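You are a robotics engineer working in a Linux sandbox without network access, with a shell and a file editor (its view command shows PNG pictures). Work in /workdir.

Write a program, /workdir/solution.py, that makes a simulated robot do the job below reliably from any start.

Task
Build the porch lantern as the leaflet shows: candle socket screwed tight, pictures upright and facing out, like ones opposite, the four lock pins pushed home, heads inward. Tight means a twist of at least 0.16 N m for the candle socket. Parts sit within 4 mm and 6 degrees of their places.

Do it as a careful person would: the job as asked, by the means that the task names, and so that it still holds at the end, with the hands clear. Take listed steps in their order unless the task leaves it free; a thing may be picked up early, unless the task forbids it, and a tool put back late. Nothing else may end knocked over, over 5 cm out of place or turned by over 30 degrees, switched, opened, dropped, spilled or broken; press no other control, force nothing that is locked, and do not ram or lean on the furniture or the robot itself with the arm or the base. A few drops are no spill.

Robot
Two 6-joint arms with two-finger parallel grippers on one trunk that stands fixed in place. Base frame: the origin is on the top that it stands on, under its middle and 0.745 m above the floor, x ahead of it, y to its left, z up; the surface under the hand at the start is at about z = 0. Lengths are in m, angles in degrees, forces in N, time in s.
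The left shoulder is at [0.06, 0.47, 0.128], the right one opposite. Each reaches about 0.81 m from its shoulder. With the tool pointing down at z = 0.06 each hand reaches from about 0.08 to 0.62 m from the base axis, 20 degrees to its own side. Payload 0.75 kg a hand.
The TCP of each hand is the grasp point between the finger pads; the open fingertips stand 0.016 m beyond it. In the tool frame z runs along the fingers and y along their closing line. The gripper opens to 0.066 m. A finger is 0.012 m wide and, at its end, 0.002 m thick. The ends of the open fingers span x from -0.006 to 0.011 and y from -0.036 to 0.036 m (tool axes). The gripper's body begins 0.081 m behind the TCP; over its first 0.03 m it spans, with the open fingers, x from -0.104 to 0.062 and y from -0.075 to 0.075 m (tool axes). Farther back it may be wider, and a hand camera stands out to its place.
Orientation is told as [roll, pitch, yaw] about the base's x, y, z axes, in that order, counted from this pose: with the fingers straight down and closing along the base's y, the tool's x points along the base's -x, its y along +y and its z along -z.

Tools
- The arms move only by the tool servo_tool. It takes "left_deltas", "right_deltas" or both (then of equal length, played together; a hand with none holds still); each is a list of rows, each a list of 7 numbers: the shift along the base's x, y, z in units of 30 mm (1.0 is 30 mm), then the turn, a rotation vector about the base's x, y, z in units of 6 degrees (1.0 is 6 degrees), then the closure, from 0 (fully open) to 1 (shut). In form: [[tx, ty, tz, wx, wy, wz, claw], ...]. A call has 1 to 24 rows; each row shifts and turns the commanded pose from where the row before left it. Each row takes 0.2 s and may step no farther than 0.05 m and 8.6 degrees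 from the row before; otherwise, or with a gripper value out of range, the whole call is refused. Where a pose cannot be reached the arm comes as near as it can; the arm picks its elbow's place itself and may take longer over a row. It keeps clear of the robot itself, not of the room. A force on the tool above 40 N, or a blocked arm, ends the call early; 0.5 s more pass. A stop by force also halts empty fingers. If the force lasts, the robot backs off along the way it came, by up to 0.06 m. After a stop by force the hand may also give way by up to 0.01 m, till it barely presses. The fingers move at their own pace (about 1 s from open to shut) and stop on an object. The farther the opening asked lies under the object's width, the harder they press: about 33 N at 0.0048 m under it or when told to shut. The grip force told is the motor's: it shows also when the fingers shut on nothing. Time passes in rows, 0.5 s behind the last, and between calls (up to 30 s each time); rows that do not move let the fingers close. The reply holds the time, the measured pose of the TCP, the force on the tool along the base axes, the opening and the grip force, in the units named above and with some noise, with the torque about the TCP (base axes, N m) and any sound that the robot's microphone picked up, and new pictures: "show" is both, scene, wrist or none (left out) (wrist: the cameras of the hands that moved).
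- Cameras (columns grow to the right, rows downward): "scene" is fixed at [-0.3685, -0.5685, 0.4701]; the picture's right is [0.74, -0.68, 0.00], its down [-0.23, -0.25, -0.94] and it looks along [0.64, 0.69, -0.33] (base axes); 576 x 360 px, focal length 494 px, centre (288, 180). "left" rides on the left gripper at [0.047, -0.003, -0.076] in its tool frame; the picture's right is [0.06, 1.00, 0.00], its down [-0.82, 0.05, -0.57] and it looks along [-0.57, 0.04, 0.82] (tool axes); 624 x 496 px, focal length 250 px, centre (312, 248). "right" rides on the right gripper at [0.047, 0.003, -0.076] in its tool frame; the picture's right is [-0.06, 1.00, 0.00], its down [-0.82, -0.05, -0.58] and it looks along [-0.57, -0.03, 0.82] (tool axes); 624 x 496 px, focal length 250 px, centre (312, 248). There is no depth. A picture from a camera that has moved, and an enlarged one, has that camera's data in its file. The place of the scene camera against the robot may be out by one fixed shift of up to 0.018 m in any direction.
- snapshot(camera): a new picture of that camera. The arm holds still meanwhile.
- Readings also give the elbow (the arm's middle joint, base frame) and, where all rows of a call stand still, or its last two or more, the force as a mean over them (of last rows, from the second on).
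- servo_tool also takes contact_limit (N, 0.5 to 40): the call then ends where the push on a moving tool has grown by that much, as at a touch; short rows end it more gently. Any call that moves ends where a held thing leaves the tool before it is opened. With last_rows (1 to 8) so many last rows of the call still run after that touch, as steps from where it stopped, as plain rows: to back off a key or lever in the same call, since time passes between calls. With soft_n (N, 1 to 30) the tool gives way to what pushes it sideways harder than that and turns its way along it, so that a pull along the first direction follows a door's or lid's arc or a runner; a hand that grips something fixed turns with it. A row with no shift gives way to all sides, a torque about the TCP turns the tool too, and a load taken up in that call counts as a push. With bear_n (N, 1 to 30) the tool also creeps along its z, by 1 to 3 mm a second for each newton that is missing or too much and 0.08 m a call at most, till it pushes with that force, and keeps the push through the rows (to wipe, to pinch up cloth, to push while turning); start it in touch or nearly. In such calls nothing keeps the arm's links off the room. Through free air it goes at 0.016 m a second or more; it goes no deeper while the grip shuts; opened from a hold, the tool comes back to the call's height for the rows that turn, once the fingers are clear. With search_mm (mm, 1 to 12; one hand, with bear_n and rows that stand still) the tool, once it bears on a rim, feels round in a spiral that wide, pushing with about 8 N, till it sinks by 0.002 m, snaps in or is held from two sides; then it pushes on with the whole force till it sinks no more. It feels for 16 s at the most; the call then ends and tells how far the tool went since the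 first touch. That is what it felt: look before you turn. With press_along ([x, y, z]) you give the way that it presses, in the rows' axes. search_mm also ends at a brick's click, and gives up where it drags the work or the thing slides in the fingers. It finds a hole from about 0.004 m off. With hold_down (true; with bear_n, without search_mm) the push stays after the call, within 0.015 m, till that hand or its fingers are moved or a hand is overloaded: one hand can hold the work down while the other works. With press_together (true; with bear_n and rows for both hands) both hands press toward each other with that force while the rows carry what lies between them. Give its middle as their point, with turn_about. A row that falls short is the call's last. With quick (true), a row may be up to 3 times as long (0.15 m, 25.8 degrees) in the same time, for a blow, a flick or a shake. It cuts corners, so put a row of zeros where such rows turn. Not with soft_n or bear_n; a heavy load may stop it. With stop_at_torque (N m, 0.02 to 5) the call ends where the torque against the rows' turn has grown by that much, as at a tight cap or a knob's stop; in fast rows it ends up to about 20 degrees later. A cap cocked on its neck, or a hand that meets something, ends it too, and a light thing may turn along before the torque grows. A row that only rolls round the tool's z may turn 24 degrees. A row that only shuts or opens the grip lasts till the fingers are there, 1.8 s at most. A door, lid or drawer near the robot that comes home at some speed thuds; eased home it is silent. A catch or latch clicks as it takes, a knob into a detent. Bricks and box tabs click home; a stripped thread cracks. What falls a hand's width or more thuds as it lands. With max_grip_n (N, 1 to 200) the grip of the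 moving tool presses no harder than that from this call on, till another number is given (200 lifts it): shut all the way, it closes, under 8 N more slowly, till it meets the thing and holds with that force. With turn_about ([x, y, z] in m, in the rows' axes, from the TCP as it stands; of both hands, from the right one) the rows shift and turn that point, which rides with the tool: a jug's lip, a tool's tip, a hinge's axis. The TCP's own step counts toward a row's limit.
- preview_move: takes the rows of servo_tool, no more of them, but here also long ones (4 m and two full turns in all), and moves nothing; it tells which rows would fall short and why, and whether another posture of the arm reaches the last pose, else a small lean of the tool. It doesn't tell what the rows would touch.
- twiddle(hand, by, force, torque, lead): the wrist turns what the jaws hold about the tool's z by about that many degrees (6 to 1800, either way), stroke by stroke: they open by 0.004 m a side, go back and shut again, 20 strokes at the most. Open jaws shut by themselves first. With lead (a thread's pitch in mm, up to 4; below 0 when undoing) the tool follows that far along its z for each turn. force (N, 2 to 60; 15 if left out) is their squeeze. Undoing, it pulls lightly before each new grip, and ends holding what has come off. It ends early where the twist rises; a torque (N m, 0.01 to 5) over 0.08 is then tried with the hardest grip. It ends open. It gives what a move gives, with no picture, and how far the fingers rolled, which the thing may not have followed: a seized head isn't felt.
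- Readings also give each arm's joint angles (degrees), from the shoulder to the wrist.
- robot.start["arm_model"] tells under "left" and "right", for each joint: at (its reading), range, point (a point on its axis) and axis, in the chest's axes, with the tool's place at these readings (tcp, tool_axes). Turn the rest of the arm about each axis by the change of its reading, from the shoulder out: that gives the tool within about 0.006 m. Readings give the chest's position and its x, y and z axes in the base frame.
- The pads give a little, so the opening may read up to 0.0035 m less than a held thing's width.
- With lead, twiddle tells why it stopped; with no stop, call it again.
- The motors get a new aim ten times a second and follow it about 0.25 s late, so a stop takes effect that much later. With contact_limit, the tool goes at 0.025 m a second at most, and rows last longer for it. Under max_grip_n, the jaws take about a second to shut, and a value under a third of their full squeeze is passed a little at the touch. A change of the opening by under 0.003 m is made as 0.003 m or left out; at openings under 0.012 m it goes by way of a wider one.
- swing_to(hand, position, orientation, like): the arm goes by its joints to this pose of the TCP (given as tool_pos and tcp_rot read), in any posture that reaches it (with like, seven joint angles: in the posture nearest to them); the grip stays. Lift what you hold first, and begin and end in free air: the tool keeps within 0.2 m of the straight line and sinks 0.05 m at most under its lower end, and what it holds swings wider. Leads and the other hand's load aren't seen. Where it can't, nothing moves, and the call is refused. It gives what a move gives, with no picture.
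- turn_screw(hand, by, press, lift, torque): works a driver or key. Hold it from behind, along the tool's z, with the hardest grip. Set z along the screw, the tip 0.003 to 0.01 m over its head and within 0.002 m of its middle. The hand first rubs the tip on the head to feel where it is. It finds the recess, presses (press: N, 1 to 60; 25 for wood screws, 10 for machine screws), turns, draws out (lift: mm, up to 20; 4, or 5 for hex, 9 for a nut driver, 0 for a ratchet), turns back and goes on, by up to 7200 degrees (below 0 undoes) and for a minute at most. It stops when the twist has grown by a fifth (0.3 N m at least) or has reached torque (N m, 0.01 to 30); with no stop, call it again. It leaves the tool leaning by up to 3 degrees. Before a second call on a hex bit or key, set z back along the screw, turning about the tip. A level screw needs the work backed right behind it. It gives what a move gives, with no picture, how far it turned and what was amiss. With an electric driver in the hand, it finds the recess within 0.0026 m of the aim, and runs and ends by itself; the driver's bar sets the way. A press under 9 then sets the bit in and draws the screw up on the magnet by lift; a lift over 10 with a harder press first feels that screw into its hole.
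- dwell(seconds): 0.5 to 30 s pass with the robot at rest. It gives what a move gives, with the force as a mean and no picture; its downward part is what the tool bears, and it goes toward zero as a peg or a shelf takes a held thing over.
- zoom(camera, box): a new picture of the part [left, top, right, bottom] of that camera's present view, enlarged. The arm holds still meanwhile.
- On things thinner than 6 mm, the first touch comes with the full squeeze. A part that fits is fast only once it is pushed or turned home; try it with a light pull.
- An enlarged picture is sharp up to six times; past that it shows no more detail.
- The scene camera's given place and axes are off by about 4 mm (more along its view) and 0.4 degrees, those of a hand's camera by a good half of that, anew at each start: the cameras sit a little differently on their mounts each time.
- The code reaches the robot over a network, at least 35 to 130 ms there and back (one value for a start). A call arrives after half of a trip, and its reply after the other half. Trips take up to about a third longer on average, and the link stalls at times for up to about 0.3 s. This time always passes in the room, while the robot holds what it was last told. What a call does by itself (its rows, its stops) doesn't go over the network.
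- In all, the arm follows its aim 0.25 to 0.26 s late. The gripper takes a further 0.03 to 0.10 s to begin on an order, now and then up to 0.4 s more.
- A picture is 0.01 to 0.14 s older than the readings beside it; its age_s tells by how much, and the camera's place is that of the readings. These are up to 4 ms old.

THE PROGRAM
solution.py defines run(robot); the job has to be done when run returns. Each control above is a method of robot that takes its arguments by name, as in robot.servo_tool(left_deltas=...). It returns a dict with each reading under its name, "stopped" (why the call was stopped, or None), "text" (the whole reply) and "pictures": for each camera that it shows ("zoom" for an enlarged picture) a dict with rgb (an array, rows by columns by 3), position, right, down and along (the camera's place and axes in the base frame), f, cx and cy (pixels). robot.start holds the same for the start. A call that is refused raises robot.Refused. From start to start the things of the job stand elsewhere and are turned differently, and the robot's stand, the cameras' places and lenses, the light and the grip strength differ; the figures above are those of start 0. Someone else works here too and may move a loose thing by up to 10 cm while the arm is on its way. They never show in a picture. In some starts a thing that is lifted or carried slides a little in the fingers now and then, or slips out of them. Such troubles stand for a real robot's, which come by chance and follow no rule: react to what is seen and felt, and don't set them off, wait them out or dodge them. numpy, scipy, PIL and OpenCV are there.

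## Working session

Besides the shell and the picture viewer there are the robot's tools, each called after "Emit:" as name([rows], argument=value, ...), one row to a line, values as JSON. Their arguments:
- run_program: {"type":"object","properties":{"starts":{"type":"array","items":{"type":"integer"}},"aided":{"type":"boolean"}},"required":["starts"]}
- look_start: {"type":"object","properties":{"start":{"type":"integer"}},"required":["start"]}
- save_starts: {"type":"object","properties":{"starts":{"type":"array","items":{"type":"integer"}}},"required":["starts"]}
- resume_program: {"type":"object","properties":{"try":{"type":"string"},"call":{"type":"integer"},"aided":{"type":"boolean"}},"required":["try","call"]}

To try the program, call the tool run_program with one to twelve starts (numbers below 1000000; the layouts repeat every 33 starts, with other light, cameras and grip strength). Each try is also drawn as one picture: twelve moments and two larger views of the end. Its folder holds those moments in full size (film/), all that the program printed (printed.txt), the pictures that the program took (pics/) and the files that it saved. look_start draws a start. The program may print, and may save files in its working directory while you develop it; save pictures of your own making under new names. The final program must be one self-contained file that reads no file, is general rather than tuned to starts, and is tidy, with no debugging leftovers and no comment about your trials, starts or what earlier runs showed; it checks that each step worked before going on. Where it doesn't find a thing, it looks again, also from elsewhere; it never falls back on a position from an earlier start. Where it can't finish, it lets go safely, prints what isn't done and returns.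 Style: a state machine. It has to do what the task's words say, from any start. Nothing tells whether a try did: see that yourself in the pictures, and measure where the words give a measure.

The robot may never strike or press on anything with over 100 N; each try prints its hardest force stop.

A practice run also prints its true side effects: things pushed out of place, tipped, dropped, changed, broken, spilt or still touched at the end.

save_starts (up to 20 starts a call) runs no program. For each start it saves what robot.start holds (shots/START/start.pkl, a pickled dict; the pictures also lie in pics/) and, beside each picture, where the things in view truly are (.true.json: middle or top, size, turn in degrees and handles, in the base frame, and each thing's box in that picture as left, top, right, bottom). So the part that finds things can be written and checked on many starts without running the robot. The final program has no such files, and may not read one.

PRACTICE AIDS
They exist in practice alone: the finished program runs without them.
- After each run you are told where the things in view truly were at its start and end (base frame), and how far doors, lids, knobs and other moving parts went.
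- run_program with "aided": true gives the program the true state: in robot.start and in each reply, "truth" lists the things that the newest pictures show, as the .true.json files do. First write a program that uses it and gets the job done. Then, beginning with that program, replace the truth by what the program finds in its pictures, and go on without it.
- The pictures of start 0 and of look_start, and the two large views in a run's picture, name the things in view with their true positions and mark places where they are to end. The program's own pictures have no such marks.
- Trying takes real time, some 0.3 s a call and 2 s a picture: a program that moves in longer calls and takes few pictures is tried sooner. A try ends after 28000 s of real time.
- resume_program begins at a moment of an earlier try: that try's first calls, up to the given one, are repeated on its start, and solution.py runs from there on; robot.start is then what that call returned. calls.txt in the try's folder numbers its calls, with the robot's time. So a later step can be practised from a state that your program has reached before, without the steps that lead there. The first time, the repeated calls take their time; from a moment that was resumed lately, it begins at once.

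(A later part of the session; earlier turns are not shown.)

Emit:
run_program(starts=[0])

```text
start 0: the program ran to its end; ended at 3 s after 2 calls; force stops 0; side effects: none; picture: runs/016_start0/film.png
truly, at the start (base frame, m): lantern base middle [0.323, 0.031, 0.021], turned -172.0 degrees; battery candle middle [0.212, 0.184, 0.037], turned -67.0 degrees; grooved post middle [0.375, 0.288, 0.105], turned -97.0 degrees; grooved post middle [0.439, 0.279, 0.105], turned -7.0 degrees; lock pin middle [0.278, 0.213, 0.008], turned -67.0 degrees; grooved post middle [0.367, 0.223, 0.105], turned -97.0 degrees; lock pin middle [0.135, -0.042, 0.008], turned -109.0 degrees; grooved post middle [0.431, 0.215, 0.105], turned -7.0 degrees; lock pin middle [0.498, 0.079, 0.008], turned -117.0 degrees; maple panel middle [0.253, -0.234, 0.078], turned -73.0 degrees; pine panel middle [0.288, -0.223, 0.078], turned -73.0 degrees; maple panel middle [0.379, -0.196, 0.078], turned -73.0 degrees; pine panel middle [0.33, -0.211, 0.078], turned -73.0 degrees; lantern frame middle [0.376, 0.449, 0.022], turned 135.0 degrees; candle socket middle [0.563, -0.222, 0.015], turned 157.0 degrees; panel holder middle [0.313, -0.216, 0.013], turned -73.0 degrees
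truly, at the end (base frame, m): lantern base middle [0.323, 0.031, 0.021], turned -172.0 degrees; battery candle middle [0.212, 0.184, 0.037], turned -67.0 degrees; grooved post middle [0.375, 0.288, 0.105], turned -97.0 degrees; grooved post middle [0.439, 0.279, 0.105], turned -7.0 degrees; lock pin middle [0.278, 0.213, 0.008], turned -67.0 degrees; grooved post middle [0.367, 0.223, 0.105], turned -97.0 degrees; lock pin middle [0.135, -0.042, 0.008], turned -109.0 degrees; grooved post middle [0.431, 0.215, 0.105], turned -7.0 degrees; lock pin middle [0.498, 0.079, 0.008], turned -117.0 degrees; maple panel middle [0.253, -0.234, 0.078], turned -73.0 degrees; pine panel middle [0.288, -0.223, 0.078], turned -73.0 degrees; maple panel middle [0.379, -0.196, 0.078], turned -73.0 degrees; pine panel middle [0.33, -0.211, 0.078], turned -73.0 degrees; lantern frame middle [0.376, 0.449, 0.022], turned 135.0 degrees; candle socket middle [0.563, -0.222, 0.015], turned 157.0 degrees; panel holder middle [0.313, -0.216, 0.013], turned -73.0 degrees
[0 p0 0s] == calibrate real 0 cpu 0
[2 p0 3s] FAILED calibrate no free way for the right arm
Traceback (most recent call last):
  File "solution.py", line 1503, in run
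    try: job.run()
         ~~~~~~~^^
  File "solution.py", line 1372, in run
    self.state = getattr(self, self.state)()
                 ~~~~~~~~~~~~~~~~~~~~~~~~~^^
  File "solution.py", line 1448, in <lambda>
    def deco(f): setattr(cls,name,lambda *a,**k: f(old,*a,**k))
                                                 ~^^^^^^^^^^^^
  File "solution.py", line 1501, in _
    try: return old(s,*a)
                ~~~^^^^^^
  File "solution.py", line 1387, in calibrate
    self.park(self.right)
    ~~~~~~~~~^^^^^^^^^^^^
  File "solution.py", line 1380, in park
    travel(arm, joints)
    ~~~~~~^^^^^^^^^^^^^
  File "solution.py", line 1167, in travel
    chain = [arm.joints] + Room(arm).route(joints)
                           ~~~~~~~~~~~~~~~^^^^^^^^
  File "solution.py", line 1136, in route
    raise StepFailed(f'no free way for the {arm.name} arm')
<run_path>.StepFailed: no free way for the right arm
[2 p0 3s] left off [0. 0. 0. 0. 0. 0.] sh [0. 0. 0. 0. 0. 0.] cam [0. 0. 0. 0. 0. 0.]
[2 p0 3s] right off [0. 0. 0. 0. 0. 0.] sh [0. 0. 0. 0. 0. 0.] cam [0. 0. 0. 0. 0. 0.]
[2 p0 3s] base ???; frame ???; socket ???; candle ???; postholder ???; panelholder ???; post0 ???; post1 ???; post2 ???; post3 ???; panel0 ???; panel1 ???; panel2 ???; panel3 ???; pin0 ???; pin1 ???; pin2 ???; pin3 ???
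[2 p0 3s] real 2 cpu 1
```

```bash
cd /workdir && ls -la . src dev runs | head -100 && wc -l src/*.py
```

```text
.:
total 108
drwxr-xr-x  8 agent agent  4096 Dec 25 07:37 .
drwxr-xr-x 22 root  root   4096 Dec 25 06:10 ..
drwxr-xr-x  2 agent agent  4096 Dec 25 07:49 dev
drwxr-xr-x  2 agent agent  4096 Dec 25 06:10 pics
drwxr-xr-x 16 agent agent  4096 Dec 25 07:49 runs
drwxr-xr-x 35 agent agent  4096 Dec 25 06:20 shots
-rw-r--r--  1 agent agent 69963 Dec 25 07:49 solution.py
drwxr-xr-x  2 agent agent  4096 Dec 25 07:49 src
drwxr-xr-x  3 agent agent  4096 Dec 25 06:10 start0

dev:
total 62252
drwxr-xr-x 2 agent agent    4096 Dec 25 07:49 .
drwxr-xr-x 8 agent agent    4096 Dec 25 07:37 ..
-rw-r--r-- 1 agent agent   88270 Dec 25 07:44 a.png
-rw-r--r-- 1 agent agent 2290629 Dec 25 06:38 b.png
-rw-r--r-- 1 agent agent    1096 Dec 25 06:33 b1.py
-rwxr-xr-x 1 agent agent     701 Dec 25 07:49 build.sh
-rw-r--r-- 1 agent agent    1543 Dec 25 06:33 c1.py
-rw-r--r-- 1 agent agent   16020 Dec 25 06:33 cal0.pkl
-rw-r--r-- 1 agent agent  578049 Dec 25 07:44 col.pkl
-rw-r--r-- 1 agent agent    2306 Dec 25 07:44 col.py
-rw-r--r-- 1 agent agent  929958 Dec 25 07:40 d_base0.png
-rw-r--r-- 1 agent agent  989166 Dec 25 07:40 d_base1.png
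-rw-r--r-- 1 agent agent 1577329 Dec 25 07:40 d_base10.png
-rw-r--r-- 1 agent agent 1946670 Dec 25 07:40 d_base11.png
-rw-r--r-- 1 agent agent 1909858 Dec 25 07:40 d_base12.png
-rw-r--r-- 1 agent agent 1800931 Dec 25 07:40 d_base13.png
-rw-r--r-- 1 agent agent 1440818 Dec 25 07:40 d_base14.png
-rw-r--r-- 1 agent agent 1051905 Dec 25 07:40 d_base2.png
-rw-r--r-- 1 agent agent 1471136 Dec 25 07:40 d_base3.png
-rw-r--r-- 1 agent agent 1220882 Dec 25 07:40 d_base4.png
-rw-r--r-- 1 agent agent 1606838 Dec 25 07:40 d_base5.png
-rw-r--r-- 1 agent agent 1609501 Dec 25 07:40 d_base6.png
-rw-r--r-- 1 agent agent 1480440 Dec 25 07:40 d_base7.png
-rw-r--r-- 1 agent agent 1464624 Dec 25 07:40 d_base8.png
-rw-r--r-- 1 agent agent 1773115 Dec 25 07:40 d_base9.png
-rw-r--r-- 1 agent agent 1052709 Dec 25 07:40 d_candle0.png
-rw-r--r-- 1 agent agent 1136135 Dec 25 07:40 d_frame0.png
-rw-r--r-- 1 agent agent 1113153 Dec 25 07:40 d_frame1.png
-rw-r--r-- 1 agent agent 1544414 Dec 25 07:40 d_panel0.png
-rw-r--r-- 1 agent agent 1626397 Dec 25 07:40 d_panel1.png
-rw-r--r-- 1 agent agent 1719040 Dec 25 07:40 d_panel2.png
-rw-r--r-- 1 agent agent 1195314 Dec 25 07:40 d_panel3.png
-rw-r--r-- 1 agent agent 1436187 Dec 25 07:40 d_panel4.png
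-rw-r--r-- 1 agent agent 1650331 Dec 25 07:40 d_panel5.png
-rw-r--r-- 1 agent agent  905734 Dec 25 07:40 d_pin0.png
-rw-r--r-- 1 agent agent  884376 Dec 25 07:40 d_pin1.png
-rw-r--r-- 1 agent agent 1298035 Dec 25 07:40 d_pin2.png
-rw-r--r-- 1 agent agent 1326959 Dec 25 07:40 d_post0.png
-rw-r--r-- 1 agent agent 1071030 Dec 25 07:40 d_post1.png
-rw-r--r-- 1 agent agent 1372458 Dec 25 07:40 d_post2.png
-rw-r--r-- 1 agent agent 1272568 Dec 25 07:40 d_post3.png
-rw-r--r-- 1 agent agent 1823209 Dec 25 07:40 d_post4.png
-rw-r--r-- 1 agent agent 1955071 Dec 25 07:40 d_post5.png
-rw-r--r-- 1 agent agent 1837782 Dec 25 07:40 d_post6.png
-rw-r--r-- 1 agent agent 1736007 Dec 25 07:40 d_post7.png
-rw-r--r-- 1 agent agent 1390928 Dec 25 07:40 d_socket0.png
-rw-r--r-- 1 agent agent 1419450 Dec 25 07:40 d_socket1.png
-rw-r--r-- 1 agent agent 1515608 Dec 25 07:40 d_socket2.png
-rw-r--r-- 1 agent agent    4317 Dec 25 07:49 dbg.py
-rw-r--r-- 1 agent agent    2118 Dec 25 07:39 dims.py
-rw-r--r-- 1 agent agent    1146 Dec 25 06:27 e1.py
-rw-r--r-- 1 agent agent    1801 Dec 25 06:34 e2.py
-rw-r--r-- 1 agent agent     487 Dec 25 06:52 e3.py
-rw-r--r-- 1 agent agent    1749 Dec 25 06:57 e4.py
-rw-r--r-- 1 agent agent    3477 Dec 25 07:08 e5.py
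-rw-r--r-- 1 agent agent    1112 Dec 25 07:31 e6.py
-rw-r--r-- 1 agent agent    2146 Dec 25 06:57 ex2.py
-rw-r--r-- 1 agent agent    4299 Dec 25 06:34 exlib.py
-rw-r--r-- 1 agent agent    3543 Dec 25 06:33 fit0.py
-rw-r--r-- 1 agent agent     451 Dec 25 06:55 fr.py
-rw-r--r-- 1 agent agent    3357 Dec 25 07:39 geo.py
-rw-r--r-- 1 agent agent    1996 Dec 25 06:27 kin.py
-rw-r--r-- 1 agent agent    2135 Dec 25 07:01 lag.py
-rw-r--r-- 1 agent agent  106172 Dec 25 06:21 lay0.png
-rw-r--r-- 1 agent agent   71111 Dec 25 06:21 lay1.png
-rw-r--r-- 1 agent agent    1774 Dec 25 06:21 layouts.py
-rw-r--r-- 1 agent agent 2545637 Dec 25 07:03 m1.png
-rw-r--r-- 1 agent agent 3266489 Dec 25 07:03 m2.png
-rw-r--r-- 1 agent agent     759 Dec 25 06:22 mont.py
-rw-r--r-- 1 agent agent     999 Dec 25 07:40 o1.txt
-rw-r--r-- 1 agent agent     615 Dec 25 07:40 o2.txt
-rw-r--r-- 1 agent agent    2231 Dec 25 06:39 reach.py
-rw-r--r-- 1 agent agent     552 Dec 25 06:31 rect.py
-rw-r--r-- 1 agent agent    1074 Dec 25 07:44 t.py
-rw-r--r-- 1 agent agent     244 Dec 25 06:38 truth.py
-rw-r--r-- 1 agent agent    1219 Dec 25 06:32 vis0.py

runs:
total 64
drwxr-xr-x 16 agent agent 4096 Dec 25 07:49 .
drwxr-xr-x  8 agent agent 4096 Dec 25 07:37 ..
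drwxr-xr-x  3 agent agent 4096 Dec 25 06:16 002_start1
drwxr-xr-x  4 agent agent 4096 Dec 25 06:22 004_start0
drwxr-xr-x  4 agent agent 4096 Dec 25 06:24 005_start0
drwxr-xr-x  4 agent agent 4096 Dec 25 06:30 006_start0
  162 src/a_base.py
  201 src/b_shapes.py
  191 src/c_vision.py
  178 src/d_world.py
  175 src/e_arm.py
  148 src/f_find.py
  120 src/g_plan.py
  175 src/h_eyes.py
   72 src/z_job.py
 1422 total
```

```bash
cd /workdir && cat src/a_base.py src/b_shapes.py
```

```text
"""Builds the porch lantern with two arms.

The program keeps one estimate of both arms' calibration and of the pose of every part, and
improves it by fitting edge models of the parts to each picture. A state machine works through
the leaflet; every state checks its result by sight and touch before the next one begins.
"""
import itertools

import cv2
import numpy as np
from scipy.sparse.csgraph import dijkstra
from scipy.spatial import ConvexHull
from scipy.spatial.transform import Rotation

MM = 0.001
DEG = np.pi / 180
UP = np.array([0.0, 0.0, 1.0])
TOOL_DOWN = np.diag([-1.0, 1.0, -1.0])
RANDOM = np.random.default_rng(0)
norm = np.linalg.norm


class StepFailed(Exception):
    """A step did not give the result that it was meant to give."""


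# ---------------------------------------------------------------- poses

def rot_x(angle):
    c, s = np.cos(angle), np.sin(angle)
    return np.array([[1, 0, 0], [0, c, -s], [0, s, c]])


def rot_y(angle):
    c, s = np.cos(angle), np.sin(angle)
    return np.array([[c, 0, s], [0, 1, 0], [-s, 0, c]])


def rot_z(angle):
    c, s = np.cos(angle), np.sin(angle)
    return np.array([[c, -s, 0], [s, c, 0], [0, 0, 1]])


def turn(vector):
    """Rotation matrix of a rotation vector."""
    return cv2.Rodrigues(np.array(vector, float))[0]


def turn_vector(matrix):
    """Rotation vector of a rotation or a pose."""
    return Rotation.from_matrix(matrix[:3, :3]).as_rotvec()


def pose(position=(0, 0, 0), rotation=None):
    result = np.eye(4)
    result[:3, 3] = position
    if rotation is not None:
        result[:3, :3] = rotation
    return result


def inverse(frame):
    return pose(-frame[:3, :3].T @ frame[:3, 3], frame[:3, :3].T)


def apply(frame, points):
    return np.asarray(points) @ frame[:3, :3].T + frame[:3, 3]


def raised(frame, height):
    return pose(UP * height) @ frame


def small_pose(step):
    """Pose of a six-vector: a shift and a rotation vector."""
    return pose(step[:3], turn(step[3:]))


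def difference(start, end):
    """Six-vector that leads from one pose to another, in the axes of the first."""
    between = inverse(start) @ end
    return np.r_[between[:3, 3], turn_vector(between)]


def blend(start, end, share):
    return start @ small_pose(difference(start, end) * share)


def adjoint(frame):
    """Takes a small motion in a frame's own axes to the axes of its parent."""
    (x, y, z), rotation = frame[:3, 3], frame[:3, :3]
    result = np.zeros((6, 6))
    result[:3, :3] = result[3:, 3:] = rotation
    result[:3, 3:] = np.array([[0, -z, y], [z, 0, -x], [-y, x, 0]]) @ rotation
    return result


def spread(shift, angle):
    """Covariance of a pose from its standard deviations in mm and degrees."""
    return np.diag(np.r_[np.ones(3) * shift * MM, np.ones(3) * angle * DEG] ** 2)


def yaw_of(frame):
    return np.arctan2(frame[1, 0], frame[0, 0])


def tilt_of(frame):
    return np.arccos(np.clip(frame[2, 2], -1, 1))


def tool_rotation(heading, lean, spin=0.0):
    """Tool that points down, leaned towards a heading and spun about its own axis."""
    return rot_z(heading) @ rot_y(-lean) @ TOOL_DOWN @ rot_z(spin)


# ---------------------------------------------------------------- arm kinematics

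UPPER_ARM = np.array([0.06, 0.0, 0.3])
FOREARM = 0.3
HAND = 0.1997
JOINT_LOW = np.array([-150, -100, 14, -170, 9, -170]) * DEG
JOINT_HIGH = np.array([150, 69, 170, 170, 125.5, 170]) * DEG


def links(joints):
    """Poses of the upper arm, the forearm and the tool, seen from the shoulder."""
    upper = rot_z(joints[0]) @ rot_y(joints[1])
    fore = upper @ rot_y(joints[2])
    hand = fore @ rot_z(joints[3]) @ rot_y(joints[4]) @ rot_z(joints[5])
    elbow = upper @ UPPER_ARM
    tool = elbow + fore[:, 2] * FOREARM + hand[:, 2] * HAND
    return pose(rotation=upper), pose(elbow, fore), pose(tool, hand)


def forward(joints):
    return links(joints)[2]


def joint_twists(joints):
    """The tool's motion about the shoulder for a unit turn of each joint."""
    upper, fore, tool = links(joints)
    wrist = tool[:3, 3] - HAND * tool[:3, 2]
    points = np.array([upper[:3, 3], upper[:3, 3], fore[:3, 3], wrist, wrist, wrist])
    axes = np.array([UP, upper[:3, 1], upper[:3, 1], fore[:3, 2],
                     fore[:3, :3] @ rot_z(joints[3])[:, 1], tool[:3, 2]])
    return np.vstack([np.cross(points, axes).T, axes.T])


def solve_joints(tool):
    """Joint angles for a tool pose seen from the shoulder; beyond reach the arm is stretched."""
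    wrist = tool[:3, 3] - HAND * tool[:3, 2]
    upper, crank = norm(UPPER_ARM), np.arctan2(UPPER_ARM[0], UPPER_ARM[2])
    cosine = (wrist @ wrist - upper ** 2 - FOREARM ** 2) / (2 * upper * FOREARM)
    bend = np.arccos(min(max(cosine, -1), 1))
    slope = np.arctan2(np.hypot(wrist[0], wrist[1]), wrist[2])
    slope -= np.arctan2(FOREARM * np.sin(bend), upper + FOREARM * np.cos(bend))
    waist = np.arctan2(wrist[1], wrist[0])
    rest = (rot_z(waist) @ rot_y(slope + bend)).T @ tool[:3, :3]
    return np.array([waist, slope - crank, bend + crank, np.arctan2(rest[1, 2], rest[0, 2]),
                     np.arccos(min(max(rest[2, 2], -1), 1)), np.arctan2(rest[2, 1], -rest[2, 0])])


# ---------------------------------------------------------------- shapes (lengths in mm)

def rectangle(half_x, half_y, z, x=0.0, y=0.0):
    return np.array([(x + a * half_x, y + b * half_y, z)
                     for a, b in ((-1, -1), (1, -1), (1, 1), (-1, 1))], float)


def circle(radius, z, corners=32):
    angles = np.arange(corners) * 2 * np.pi / corners
    return np.c_[radius * np.cos(angles), radius * np.sin(angles), np.full(corners, z)]


def box(half_x, half_y, low, high, x=0.0, y=0.0):
    return np.r_[rectangle(half_x, half_y, low, x, y), rectangle(half_x, half_y, high, x, y)]


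def drum(radius, low, high):
    return np.r_[circle(radius, low, 12), circle(radius, high, 12)]


def outline(corners):
    return list(zip(corners, np.roll(corners, -1, axis=0)))


def uprights(corners):
    return list(zip(*np.split(corners, 2)))


def wires(corners):
    low, high = np.split(corners, 2)
    return outline(low) + outline(high) + uprights(corners)


def along(edges, spacing):
    """Points spread over line segments, with the index of the segment of each."""
    counts = np.maximum(np.round(spacing), 1).astype(int)
    index = np.repeat(np.arange(len(edges)), counts)
    share = (np.arange(len(index)) - (np.cumsum(counts) - counts)[index] + 0.5) / counts[index]
    return edges[index, 0] + (edges[index, 1] - edges[index, 0]) * share[:, None], index


class Shape:
    """Convex solids for collisions and sight lines, and the edges that show in a picture.

    A solid is given by its corners, a tube by its radius and the heights of its ends.
    """

    def __init__(self, solids, edges=(), tubes=(), symmetry=1, grain=6):
        self.symmetry = symmetry
        self.edges = np.array(edges, float).reshape(-1, 2, 3) * MM
        self.tubes = np.array(tubes, float).reshape(-1, 3) * MM
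        self.corners = np.vstack(solids) * MM
        self.centre = (self.corners.min(0) + self.corners.max(0)) / 2
        self.half = self.corners.max(0) - self.centre
        self.radius = norm(self.corners - self.centre, axis=1).max()
        hulls = [ConvexHull(np.array(solid) * MM) for solid in solids]
        planes = [np.unique(hull.equations.round(7), axis=0) for hull in hulls]
        most = max(len(faces) for faces in planes)
        self.planes = np.array([np.resize(faces, (most, 4)) for faces in planes])
        sides = np.vstack([hull.points[hull.simplices[:, pair]]
                           for hull in hulls for pair in ([0, 1], [1, 2], [0, 2])])
        points, _ = along(sides, norm(sides[:, 1] - sides[:, 0], axis=1) / (grain * MM / 2))
        points = np.r_[self.corners, points]
        _, first = np.unique(np.round(points / (grain * MM)), axis=0, return_index=True)
        self.skin = points[np.union1d(first, np.arange(len(self.corners)))]

    def distance(self, points):
        """Lower bound of each point's distance from the shape; negative inside."""
        return (self.planes[..., :3] @ points.T + self.planes[..., 3:]).max(1).min(0)

    def blocks(self, points, eye, margin):
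        """Which of the points the shape, grown by a margin, hides from an eye."""
        start = self.planes[..., :3] @ points.T + self.planes[..., 3:] - margin
        slope = self.planes[..., :3] @ (eye - points).T
        crossing = -start / np.where(np.abs(slope) < 1e-12, 1e-12, slope)
        enter = np.where(slope < 0, crossing, 0).max(1).clip(0)
        leave = np.where(slope >= 0, crossing, 1).min(1).clip(None, 1)
        return (leave > enter).any(0)

    def contours(self, eye):
        """The edges, with the outlines of the tubes as an eye sees them."""
        lines = [self.edges]
        for radius, low, high in self.tubes:
            half = np.arccos(min(radius / max(np.hypot(eye[0], eye[1]), 1e-6), 1))
            for angle in np.arctan2(eye[1], eye[0]) + np.array([-half, half]):
                x, y = radius * np.cos(angle), radius * np.sin(angle)
                lines.append([[(x, y, low), (x, y, high)]])
        return np.concatenate(lines)


PITCH = 60
BASE_TOP = 34
STUD_TOP = 42
POST_FOOT = 22
POST_BODY = 140
POST_TOP = 171
FRAME_THICKNESS = 12
PANEL_HALF_WIDTH = 53
PANEL_HEIGHT = 139
SOCKET_HEIGHT = 30
CORNERS = ((-PITCH, -PITCH), (PITCH, -PITCH), (PITCH, PITCH), (-PITCH, PITCH))


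def base_shape(half=80, low=10.5, mortise=7, stud=4):
    plate = box(half, half, low, BASE_TOP)
    edges = wires(plate) + outline(circle(stud - 1, STUD_TOP, 12))
    for x, y in CORNERS:
        edges += outline(rectangle(mortise, mortise, BASE_TOP, x, y))
    return Shape([plate, box(half - 6, half - 6, 0, low), drum(stud, BASE_TOP, STUD_TOP)], edges,
                 [(stud, BASE_TOP, STUD_TOP - 1)], 4)


def post_shape(half=11, body=POST_BODY, top=POST_TOP, foot=POST_FOOT, tenon=6, groove=3.4,
               bevel=1.4, hole=3, hole_low=12, hole_high=19):
    """Origin at the lower shoulder; grooves on the +x and +y faces, pin hole along x."""
    shaft = box(half, half, 0, body)
    head, heel = box(tenon, tenon, body, top - 2), box(tenon, tenon, 2 - foot, 0)
    edges = wires(shaft) + uprights(head) + uprights(heel)
    edges += outline(rectangle(tenon - bevel, tenon - bevel, top))
    edges += outline(rectangle(tenon - bevel, tenon - bevel, -foot))
    for side in (-1, 1):
        edges += [((half, side * groove, 0), (half, side * groove, body)),
                  ((side * groove, half, 0), (side * groove, half, body))]
        window = rectangle((hole_high - hole_low) / 2, hole, side * tenon,
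                           body + (hole_low + hole_high) / 2)
        edges += outline(window[:, ::-1])
    tips = [np.r_[block, rectangle(tenon - bevel, tenon - bevel, z)]
            for block, z in ((head, top), (heel, -foot))]
    return Shape([shaft] + tips, edges, grain=5)


def panel_shape(half=PANEL_HALF_WIDTH, thick=2.5, height=PANEL_HEIGHT, stile=9, low=10, high=10):
    """Origin in the middle of the lower edge; the picture faces -y."""
    slab = box(half, thick, 0, height)
    edges = wires(slab)
    for side in (-thick, thick):
        window = rectangle(half - stile, (height - low - high) / 2, side,
                           y=(height + low - high) / 2)
        edges += outline(window[:, [0, 2, 1]])
    return Shape([slab], edges)


def frame_shape(half=76, thick=FRAME_THICKNESS, hole=6.6, window=46, bar=12, bow=22, top=44):
    """Origin in the middle of the underside; the handle runs along x."""
    plate = box(half, half, 0, thick)
    edges = wires(plate)
    for x, y in CORNERS:
        edges += outline(rectangle(hole, hole, thick, x, y))
    for side in (-1, 1):
        edges += outline(rectangle(window, (window - bar) / 2, thick, y=side * (window + bar) / 2))
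    handle = [box(bow + 3, 3, top - 6, top)] + [box(3, 3, thick, top, x) for x in (-bow, bow)]
    return Shape([plate] + handle, edges, symmetry=2)


def socket_shape(radius=21, bore=17.7, neck=12, low=13):
    edges = outline(circle(radius, SOCKET_HEIGHT)) + outline(circle(bore, SOCKET_HEIGHT - 1.5))
    edges += outline(circle(radius, low)) + outline(circle(neck, 0, 24))
    return Shape([drum(radius, low, SOCKET_HEIGHT), drum(neck, 0, low)], edges,
                 [(radius, low, SOCKET_HEIGHT), (neck, 0, low)], 0)


def candle_shape(radius=17, height=50):
    edges = outline(circle(radius, 0)) + outline(circle(radius, height))
    return Shape([drum(radius, 0, height), drum(3, height, 73)], edges, [(radius, 0, height)], 0)


def pin_shape(back=14, half=6, height=16, shank=2.5, low=0, high=6, taper=22, tip=1.1):
    """Origin on the ground under the front of the head; the tip points along +x."""
    head = box(back / 2, half, 0, height, -back / 2)
    length = 40 - back
    plan = np.array([(0, -shank), (taper, -shank), (length, -tip), (length, tip), (taper, shank),
                     (0, shank)])
    stem = np.r_[np.c_[plan, np.full(6, low)], np.c_[plan, np.full(6, high)]]
    edges = wires(head) + outline(stem[:6])[:-1] + outline(stem[6:])[:-1]
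    return Shape([head, stem], edges, grain=4)


def block_shape(half_x, half_y, height, symmetry):
    block = box(half_x, half_y, 0, height)
    return Shape([block], wires(block), symmetry=symmetry, grain=8)


BASE, POST, PANEL, FRAME = base_shape(), post_shape(), panel_shape(), frame_shape()
SOCKET, CANDLE, PIN = socket_shape(), candle_shape(), pin_shape()
POST_HOLDER, PANEL_HOLDER = block_shape(56, 56, 31, 4), block_shape(62, 82, 26, 2)

FINGER = Shape([np.r_[rectangle(6, 1, 16, 2.5, 1), rectangle(29, 12, -45, 2.5, 15),
                      rectangle(29, 12.5, -58, 2.5, 16), rectangle(22, 12, -78, 2.5, 16)]], grain=5)
PALM = Shape([box(30, 76, -108, -77), box(30, 24, -140, -84, -87), box(22, 14, -96, -70, 44),
              box(50, 30, -135, -85, -15), drum(55, -178, -130), drum(42, -235, -178)], grain=12)
FOREARM_LINK = Shape([box(28, 32, -30, 300)], grain=20)
UPPER_LINK = Shape([np.r_[box(30, 40, -30, 300), box(30, 40, 270, 330, 60)]], grain=25)
PEDESTAL = Shape([drum(75, -128, -45), drum(55, -45, 30)], grain=15)
TRUNK = Shape([drum(50, 0, 40), drum(30, 0, 700)], grain=20)


def finger_poses(opening):
    """The two fingers in the tool's frame; one is the mirror image of the other."""
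    return [pose((0, side * opening / 2, 0), np.diag([1.0, side, 1.0])) for side in (1, -1)]
```

```bash
cd /workdir && cat src/c_vision.py src/d_world.py
```

```text
# ---------------------------------------------------------------- pictures

BINS = 8
OPPONENT = np.array([[1 / 3, 1 / 3, 1 / 3], [1.2, -1.2, 0], [0.5, 0.5, -1]], np.float32)


class Lens:
    """The pinhole model of a picture."""

    def __init__(self, data):
        self.focal = data['f']
        self.centre = np.array([data['cx'], data['cy']]) - 0.5
        self.size = np.array(np.shape(data['rgb'])[1::-1])

    def project(self, points):
        """Pixels of points in the camera's frame; points behind it land far outside."""
        depth = points[..., 2:]
        pixels = points[..., :2] / np.maximum(depth, 0.005) * self.focal + self.centre
        return np.where(depth > 0.005, pixels, -1e4)

    def contains(self, pixels, border=3):
        return ((pixels > border) & (pixels < self.size - 1 - border)).all(-1)


class Picture(Lens):
    """One camera picture with the edge measurements that are made in it."""

    def __init__(self, data, camera=None):
        super().__init__(data)
        self.camera, self.rgb, self.maps = camera, np.asarray(data['rgb'])[..., :3], {}
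        self.channels = cv2.GaussianBlur(self.rgb.astype(np.float32), (0, 0), 0.7) @ OPPONENT.T

    def edge_map(self, level):
        """Edge strength by direction, pooled over blocks of `level` pixels."""
        if 0 not in self.maps:
            dx, dy = (cv2.Sobel(self.channels, -1, *order) / 4 for order in ((1, 0), (0, 1)))
            xx, yy, xy = (dx * dx).sum(2), (dy * dy).sum(2), (dx * dy).sum(2)
            light = cv2.blur(self.channels[..., 0], (5, 5)) + 25
            strength = np.clip((np.sqrt(xx + yy) / light - 0.03) / 0.15, 0, 1)
            angle = np.arctan2(2 * xy, xx - yy) / 2
            self.maps[0] = [strength * np.cos(angle - np.float32(k * np.pi / BINS)) ** 12
                            for k in range(BINS)]
        if level not in self.maps:
            layers = []
            for layer in self.maps[0]:
                layer = cv2.dilate(layer, np.ones((level | 1, level | 1)))
                layer = cv2.resize(layer, None, fx=1 / level, fy=1 / level,
                                   interpolation=cv2.INTER_AREA)
                layer = cv2.GaussianBlur(layer, (0, 0), 1.2) - 0.7 * cv2.blur(layer, (11, 11))
                layers.append(np.pad(layer, 1))
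            self.maps[level] = np.array(layers)
        return self.maps[level]

    def edge_score(self, pixels, normals, level):
        """How well an edge of the given direction shows at each pixel."""
        layers = self.edge_map(level)
        bins = np.round(np.arctan2(normals[..., 1], normals[..., 0]) / np.pi * BINS).astype(int)
        cells = np.clip((pixels + 0.5) / level + 1, 0, np.array(layers.shape[:0:-1]) - 1).astype(int)
        return layers[bins % BINS, cells[..., 1], cells[..., 0]]

    def edges_near(self, pixels, normals, reach):
        """Offsets and strengths of the edges met along each normal."""
        steps = np.arange(-np.ceil(reach) - 2, np.ceil(reach) + 2.1, 0.5)
        tangents = normals[:, ::-1] * [1, -1]
        rows = []
        for side in (-2, -1, 0, 1, 2):
            grid = (pixels + side * tangents)[:, None] + normals[:, None] * steps[:, None]
            rows.append(cv2.remap(self.channels, grid.astype(np.float32), None, cv2.INTER_CUBIC,
                                  borderMode=cv2.BORDER_REPLICATE))
        profile = np.mean(rows, 0)
        slope = norm(profile[:, 4:] - profile[:, :-4], axis=2)
        slant = norm((rows[3] + rows[4] - rows[0] - rows[1])[:, 3:-3] / 3, axis=2)
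        light = (profile[:, 5:-1, 0] + profile[:, 1:-5, 0]) / 2 + 25
        before, middle, after = slope[:, :-2], slope[:, 1:-1], slope[:, 2:]
        peak = (middle > before) & (middle >= after)
        offsets = steps[3:-3] + 0.25 * (before - after) / np.minimum(before - 2 * middle + after, -1e-6)
        strength = np.clip(((middle - slant) / light - 0.02) / 0.06, 0, 1)
        return np.where(peak, offsets, 0), strength * peak


class EdgeSamples:
    """Points on the visible edges of a shape, and how they move in the picture with its pose."""

    def __init__(self, picture, shape, relative, hidden):
        eye = inverse(relative)[:3, 3]
        lines = shape.contours(eye)
        length = norm(lines[:, 1] - lines[:, 0], axis=1)
        depth = np.maximum(apply(relative, lines)[..., 2].mean(1), 0.04)
        ends = picture.project(apply(relative, lines))
        span = np.minimum(norm(ends[:, 1] - ends[:, 0], axis=1), length / depth * picture.focal)
        points, index = along(lines, span / 6)
        keep = picture.contains(picture.project(apply(relative, points)))
        keep[keep] = ~(shape.blocks(points[keep], eye, -0.2 * MM) | hidden(points[keep]))
        self.points, index = points[keep], index[keep]
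        self.spacing = (length / np.maximum(np.round(span / 6), 1))[index]
        seen = apply(relative, self.points)
        self.pixels = picture.project(seen)
        self.scale = picture.focal / seen[:, 2]
        rays = np.zeros((len(seen), 2, 3))
        rays[:, 0, 0] = rays[:, 1, 1] = 1
        rays[:, :, 2] = -seen[:, :2] / seen[:, 2:]
        shifts = rays @ relative[:3, :3] * self.scale[:, None, None]
        self.motion = np.concatenate([shifts, np.cross(self.points[:, None], shifts)], axis=2)
        tangents = (shifts @ (lines[index, 1] - lines[index, 0])[..., None])[..., 0]
        self.normals = tangents[:, ::-1] * [1, -1] / (norm(tangents, axis=1, keepdims=True) + 1e-12)
        self.across = (self.normals[:, None] @ self.motion)[:, 0]

    def __len__(self):
        return len(self.points)

    def doubt(self, covariance):
        """Typical standard deviation of the edges' places, in pixels."""
        return np.sqrt(np.percentile(((self.across @ covariance) * self.across).sum(1), 80))


class Fit:
    """A shape's pose in a camera's frame, found from the edges near a first guess."""

    def __init__(self, picture, shape, expected, covariance, hidden, guess):
        self.relative, self.support, self.count, self.merit = guess, 0.0, 0, -np.inf
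        stiffness = np.linalg.inv(covariance + spread(0.05, 0.02))
        for widths in ((3, 2.2, 1.6, 1.2, 1), (1.4, 1, 1)):
            samples = EdgeSamples(picture, shape, self.relative, lambda p: hidden(p, self.relative))
            if len(samples) < 10:
                return
            tolerance = np.hypot(0.6, 0.2 * MM * samples.scale)
            variance = 0.4 ** 2 + (0.2 * MM * samples.scale) ** 2 * np.maximum(1, 10 * MM / samples.spacing)
            offsets, strength = picture.edges_near(samples.pixels, samples.normals,
                                                   min(2.5 * widths[0] * tolerance.max(), 14))
            pull, step = stiffness @ difference(self.relative, expected), np.zeros(6)
            for width in widths:
                miss = (offsets - (samples.across @ step)[:, None]) / (width * tolerance[:, None])
                match = strength * np.exp(-miss ** 2 / 2)
                total = match.sum(1) + 1e-9
                weighted = samples.across.T * (total / (total + 0.3) / variance)
                self.information = weighted @ samples.across
                self.gradient = weighted @ ((match * offsets).sum(1) / total)
                step = np.linalg.solve(self.information + stiffness, self.gradient + pull)
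            self.gradient = self.gradient - self.information @ step
            self.relative = self.relative @ small_pose(step)
        self.samples, self.matches = samples, match.max(1)
        self.support, self.count = self.matches.mean(), len(samples)
        offset = difference(expected, self.relative)
        self.surprise = np.sqrt(offset @ stiffness @ offset)
        self.merit = self.support - 0.008 * self.surprise ** 2
        self.good = self.support > 0.45 + 2 / self.count and self.surprise < 6


def first_guesses(picture, samples, covariance, count=3):
    """Pose offsets within a covariance at which the edges match best, coarse to fine."""
    doubt = samples.doubt(covariance)
    if doubt < 1.5:
        return []
    some = np.linspace(0, len(samples) - 1, min(len(samples), 140)).astype(int)
    pixels, normals = samples.pixels[some], samples.normals[some]
    motion, across = samples.motion[some], samples.across[some]
    root = np.linalg.cholesky(covariance + spread(0.01, 0.01))
    gains, axes = np.linalg.eigh((across @ root).T @ (across @ root) / len(some))
    draws = RANDOM.normal(size=(2500, 6)) * 1.3
    levels = [level for level in (8, 4, 2) if doubt > 2.5 * level or level == 2] + [2, 1]
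    for level in levels:
        moved = pixels + (motion @ (root @ draws.T)).transpose(2, 0, 1)
        score = picture.edge_score(moved, normals, level).mean(1) - 0.002 * (draws ** 2).sum(1)
        order = np.argsort(-score)[:400]
        places, leaders = draws[order] @ (across @ root).T, []
        free = np.ones(len(order), bool)
        while free.any() and len(leaders) < 12:
            first = free.argmax()
            leaders.append(draws[order[first]])
            free &= np.sqrt(((places - places[first]) ** 2).mean(1)) > 1.5 * level
        jitter = np.minimum(0.6, 0.8 * level / np.sqrt(np.maximum(gains, 1e-9)))
        draws = np.repeat(leaders, 100, axis=0)
        draws += RANDOM.normal(size=draws.shape) * jitter @ axes.T * RANDOM.random((len(draws), 1))
    return [root @ leader for leader in leaders[:count]]


def fit_shape(picture, shape, expected, covariance, hidden, pinned=None):
    """The best fit of a shape near its expected pose, or None where too little of it shows."""
    samples = EdgeSamples(picture, shape, expected, lambda points: hidden(points, expected))
    if len(samples) < 10:
        return None
    if pinned:
        hold = samples.across.T @ samples.across / len(samples) * 4 / pinned ** 2
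        covariance = np.linalg.inv(np.linalg.inv(covariance + spread(0.05, 0.02)) + hold)
    guesses = [np.zeros(6)] + first_guesses(picture, samples, covariance)
    fits = [Fit(picture, shape, expected, covariance, hidden, expected @ small_pose(guess))
            for guess in guesses]
    best = max(fits, key=lambda fit: fit.merit)
    return best if best.count else None


# ---------------------------------------------------------------- the estimate of the world

class Node:
    """A frame whose pose on its parent is part of the estimate."""

    def __init__(self, world, parent, local, covariance):
        self.world, self.parent, self.local = world, parent, local
        self.block = world.enrol(self)
        self.forget(covariance)

    def pose(self):
        return self.local if self.parent is None else self.parent.pose() @ self.local

    def own_motion(self):
        return adjoint(self.pose())

    def jacobian(self):
        """The frame's motion in the base frame for a change of each estimated number."""
        result = np.zeros((6, len(self.world.covariance))) if self.parent is None \
            else self.parent.jacobian()
        result[:, self.block] += self.own_motion()
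        return result

    def correct(self, step):
        self.local = self.local @ small_pose(step)

    def forget(self, covariance):
        """Drops what is known about the pose and starts anew from a covariance."""
        self.world.covariance[self.block] = self.world.covariance[:, self.block] = 0
        self.loosen(covariance)

    def loosen(self, covariance):
        self.world.covariance[self.block, self.block] += covariance

    def fade(self, keep, covariance):
        """Lets a passing error decay towards zero and a new one take its place."""
        self.local = blend(np.eye(4), self.local, keep)
        self.world.covariance[self.block] *= keep
        self.world.covariance[:, self.block] *= keep
        self.loosen((1 - keep ** 2) * covariance)


class Linkage(Node):
    """An arm's joints; the estimated numbers are the offsets of their readings."""

    def __init__(self, world, shoulder, covariance):
        super().__init__(world, shoulder, None, covariance)
        self.readings, self.offsets = np.zeros(6), np.zeros(6)

    def pose(self):
        return self.parent.pose() @ forward(self.readings + self.offsets)

    def own_motion(self):
        return adjoint(self.parent.pose()) @ joint_twists(self.readings + self.offsets)

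    def correct(self, step):
        self.offsets = self.offsets + step


class Camera(Node):
    """A camera on a hand or in the room."""

    def __init__(self, world, name, parent, local, covariance, data):
        super().__init__(world, parent, local, covariance)
        self.name, self.lens, self.table_colours = name, Lens(data), []


class Body(Node):
    """A thing on the table, in a holder, in a hand or in the lantern."""

    def __init__(self, world, name, shape):
        super().__init__(world, None, np.eye(4), np.zeros((6, 6)))
        self.name, self.shape = name, shape
        self.known = self.fitted = False

    def put(self, parent, where, covariance):
        """Sets the body at a pose in the base frame, from now on riding on a parent."""
        self.parent, self.known = parent, True
        self.local = where if parent is None else inverse(parent.pose()) @ where
        self.forget(covariance)

    def middle(self):
        return apply(self.pose(), self.shape.centre)


class World:
    """Kalman filter over the calibration of arms and cameras and the poses of all bodies."""

    def __init__(self):
        self.nodes, self.bodies, self.arms = [], [], []
        self.covariance = np.zeros((0, 0))
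        self.floor, self.fence = 0.0, np.zeros((0, 3))

    def enrol(self, node):
        self.nodes.append(node)
        self.covariance = np.pad(self.covariance, (0, 6))
        return slice(len(self.covariance) - 6, len(self.covariance))

    def add(self, name, shape):
        self.bodies.append(Body(self, name, shape))
        return self.bodies[-1]

    def sensitivity(self, observer, body):
        """How a body moves against another frame, in its own axes, with each estimated number."""
        return adjoint(inverse(body.pose())) @ (body.jacobian() - observer.jacobian())

    def doubt(self, observer, body):
        rows = self.sensitivity(observer, body)
        return rows @ self.covariance @ rows.T

    def solids(self, skip=()):
        """Pose, shape and owner of everything that takes up room."""
        found = [(body.pose(), body.shape, body) for body in self.bodies if body.known]
        found += [(where, shape, arm) for arm in self.arms for where, shape in arm.solids()]
        found.append((np.eye(4), TRUNK, None))
        return [solid for solid in found if solid[2] not in skip]

    def screen(self, camera, where, skip=()):
        """A test of which points, given in a camera's frame, are hidden from it at a pose."""
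        own = [arm for arm in self.arms if arm.camera is camera]
        view = inverse(where)
        solids = [(view @ frame, shape, 0.5 * MM if isinstance(owner, Body) else 3 * MM)
                  for frame, shape, owner in self.solids([*skip, *own])]
        solids += [(inverse(camera.local) @ frame, FINGER, 2.5 * MM)
                   for arm in own for frame in finger_poses(arm.opening)]
        centres = np.array([apply(frame, shape.centre) for frame, shape, _ in solids])
        radii = np.array([shape.radius + margin for _, shape, margin in solids])

        def hidden(points):
            result = np.zeros(len(points), bool)
            share = np.clip(centres @ points.T / (points ** 2).sum(1), 0, 1)
            near = norm(centres[:, None] - share[..., None] * points, axis=2) < radii[:, None]
            for index in np.flatnonzero(near.any(1)):
                frame, shape, margin = solids[index]
                back, some = inverse(frame), near[index] & ~result
                result[some] = shape.blocks(apply(back, points[some]), back[:3, 3], margin)
            return result
        return hidden

    def fit(self, picture, body, pinned=None):
        """Fits a body near its expected place; `pinned` says to how many pixels that is right."""
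        camera = picture.camera.pose()
        screen = self.screen(picture.camera, camera, [body])
        expected, covariance = inverse(camera) @ body.pose(), self.doubt(picture.camera, body)
        return fit_shape(picture, body.shape, expected, covariance,
                         lambda points, relative: screen(apply(relative, points)), pinned)

    def absorb(self, camera, body, fit):
        """Corrects the whole estimate with one fit."""
        damping = np.linalg.inv(np.eye(6) + fit.information @ spread(0.12, 0.08))
        information, gradient = damping @ fit.information, damping @ fit.gradient
        total = np.zeros(len(self.covariance))
        for _ in range(4):
            rows = self.sensitivity(camera, body)
            miss = difference(inverse(camera.pose()) @ body.pose(), fit.relative)
            shared = self.covariance @ rows.T
            gain = shared @ np.linalg.inv(np.eye(6) + information @ rows @ shared)
            step = gain @ (information @ (miss + rows @ total) + gradient) - total
            total += step
            for node in self.nodes:
                node.correct(step[node.block])
            if np.abs(step).max() < 2e-3:
                break
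        self.covariance -= gain @ information @ shared.T
        self.covariance = (self.covariance + self.covariance.T) / 2

    def measure(self, picture, bodies):
        """Fits bodies in a picture, one after another; gives the fit of each that shows."""
        fits = {}
        for body in bodies:
            fit = self.fit(picture, body) if body.known else None
            if fit:
                fits[body] = fit
                if fit.good:
                    self.absorb(picture.camera, body, fit)
        return fits
```

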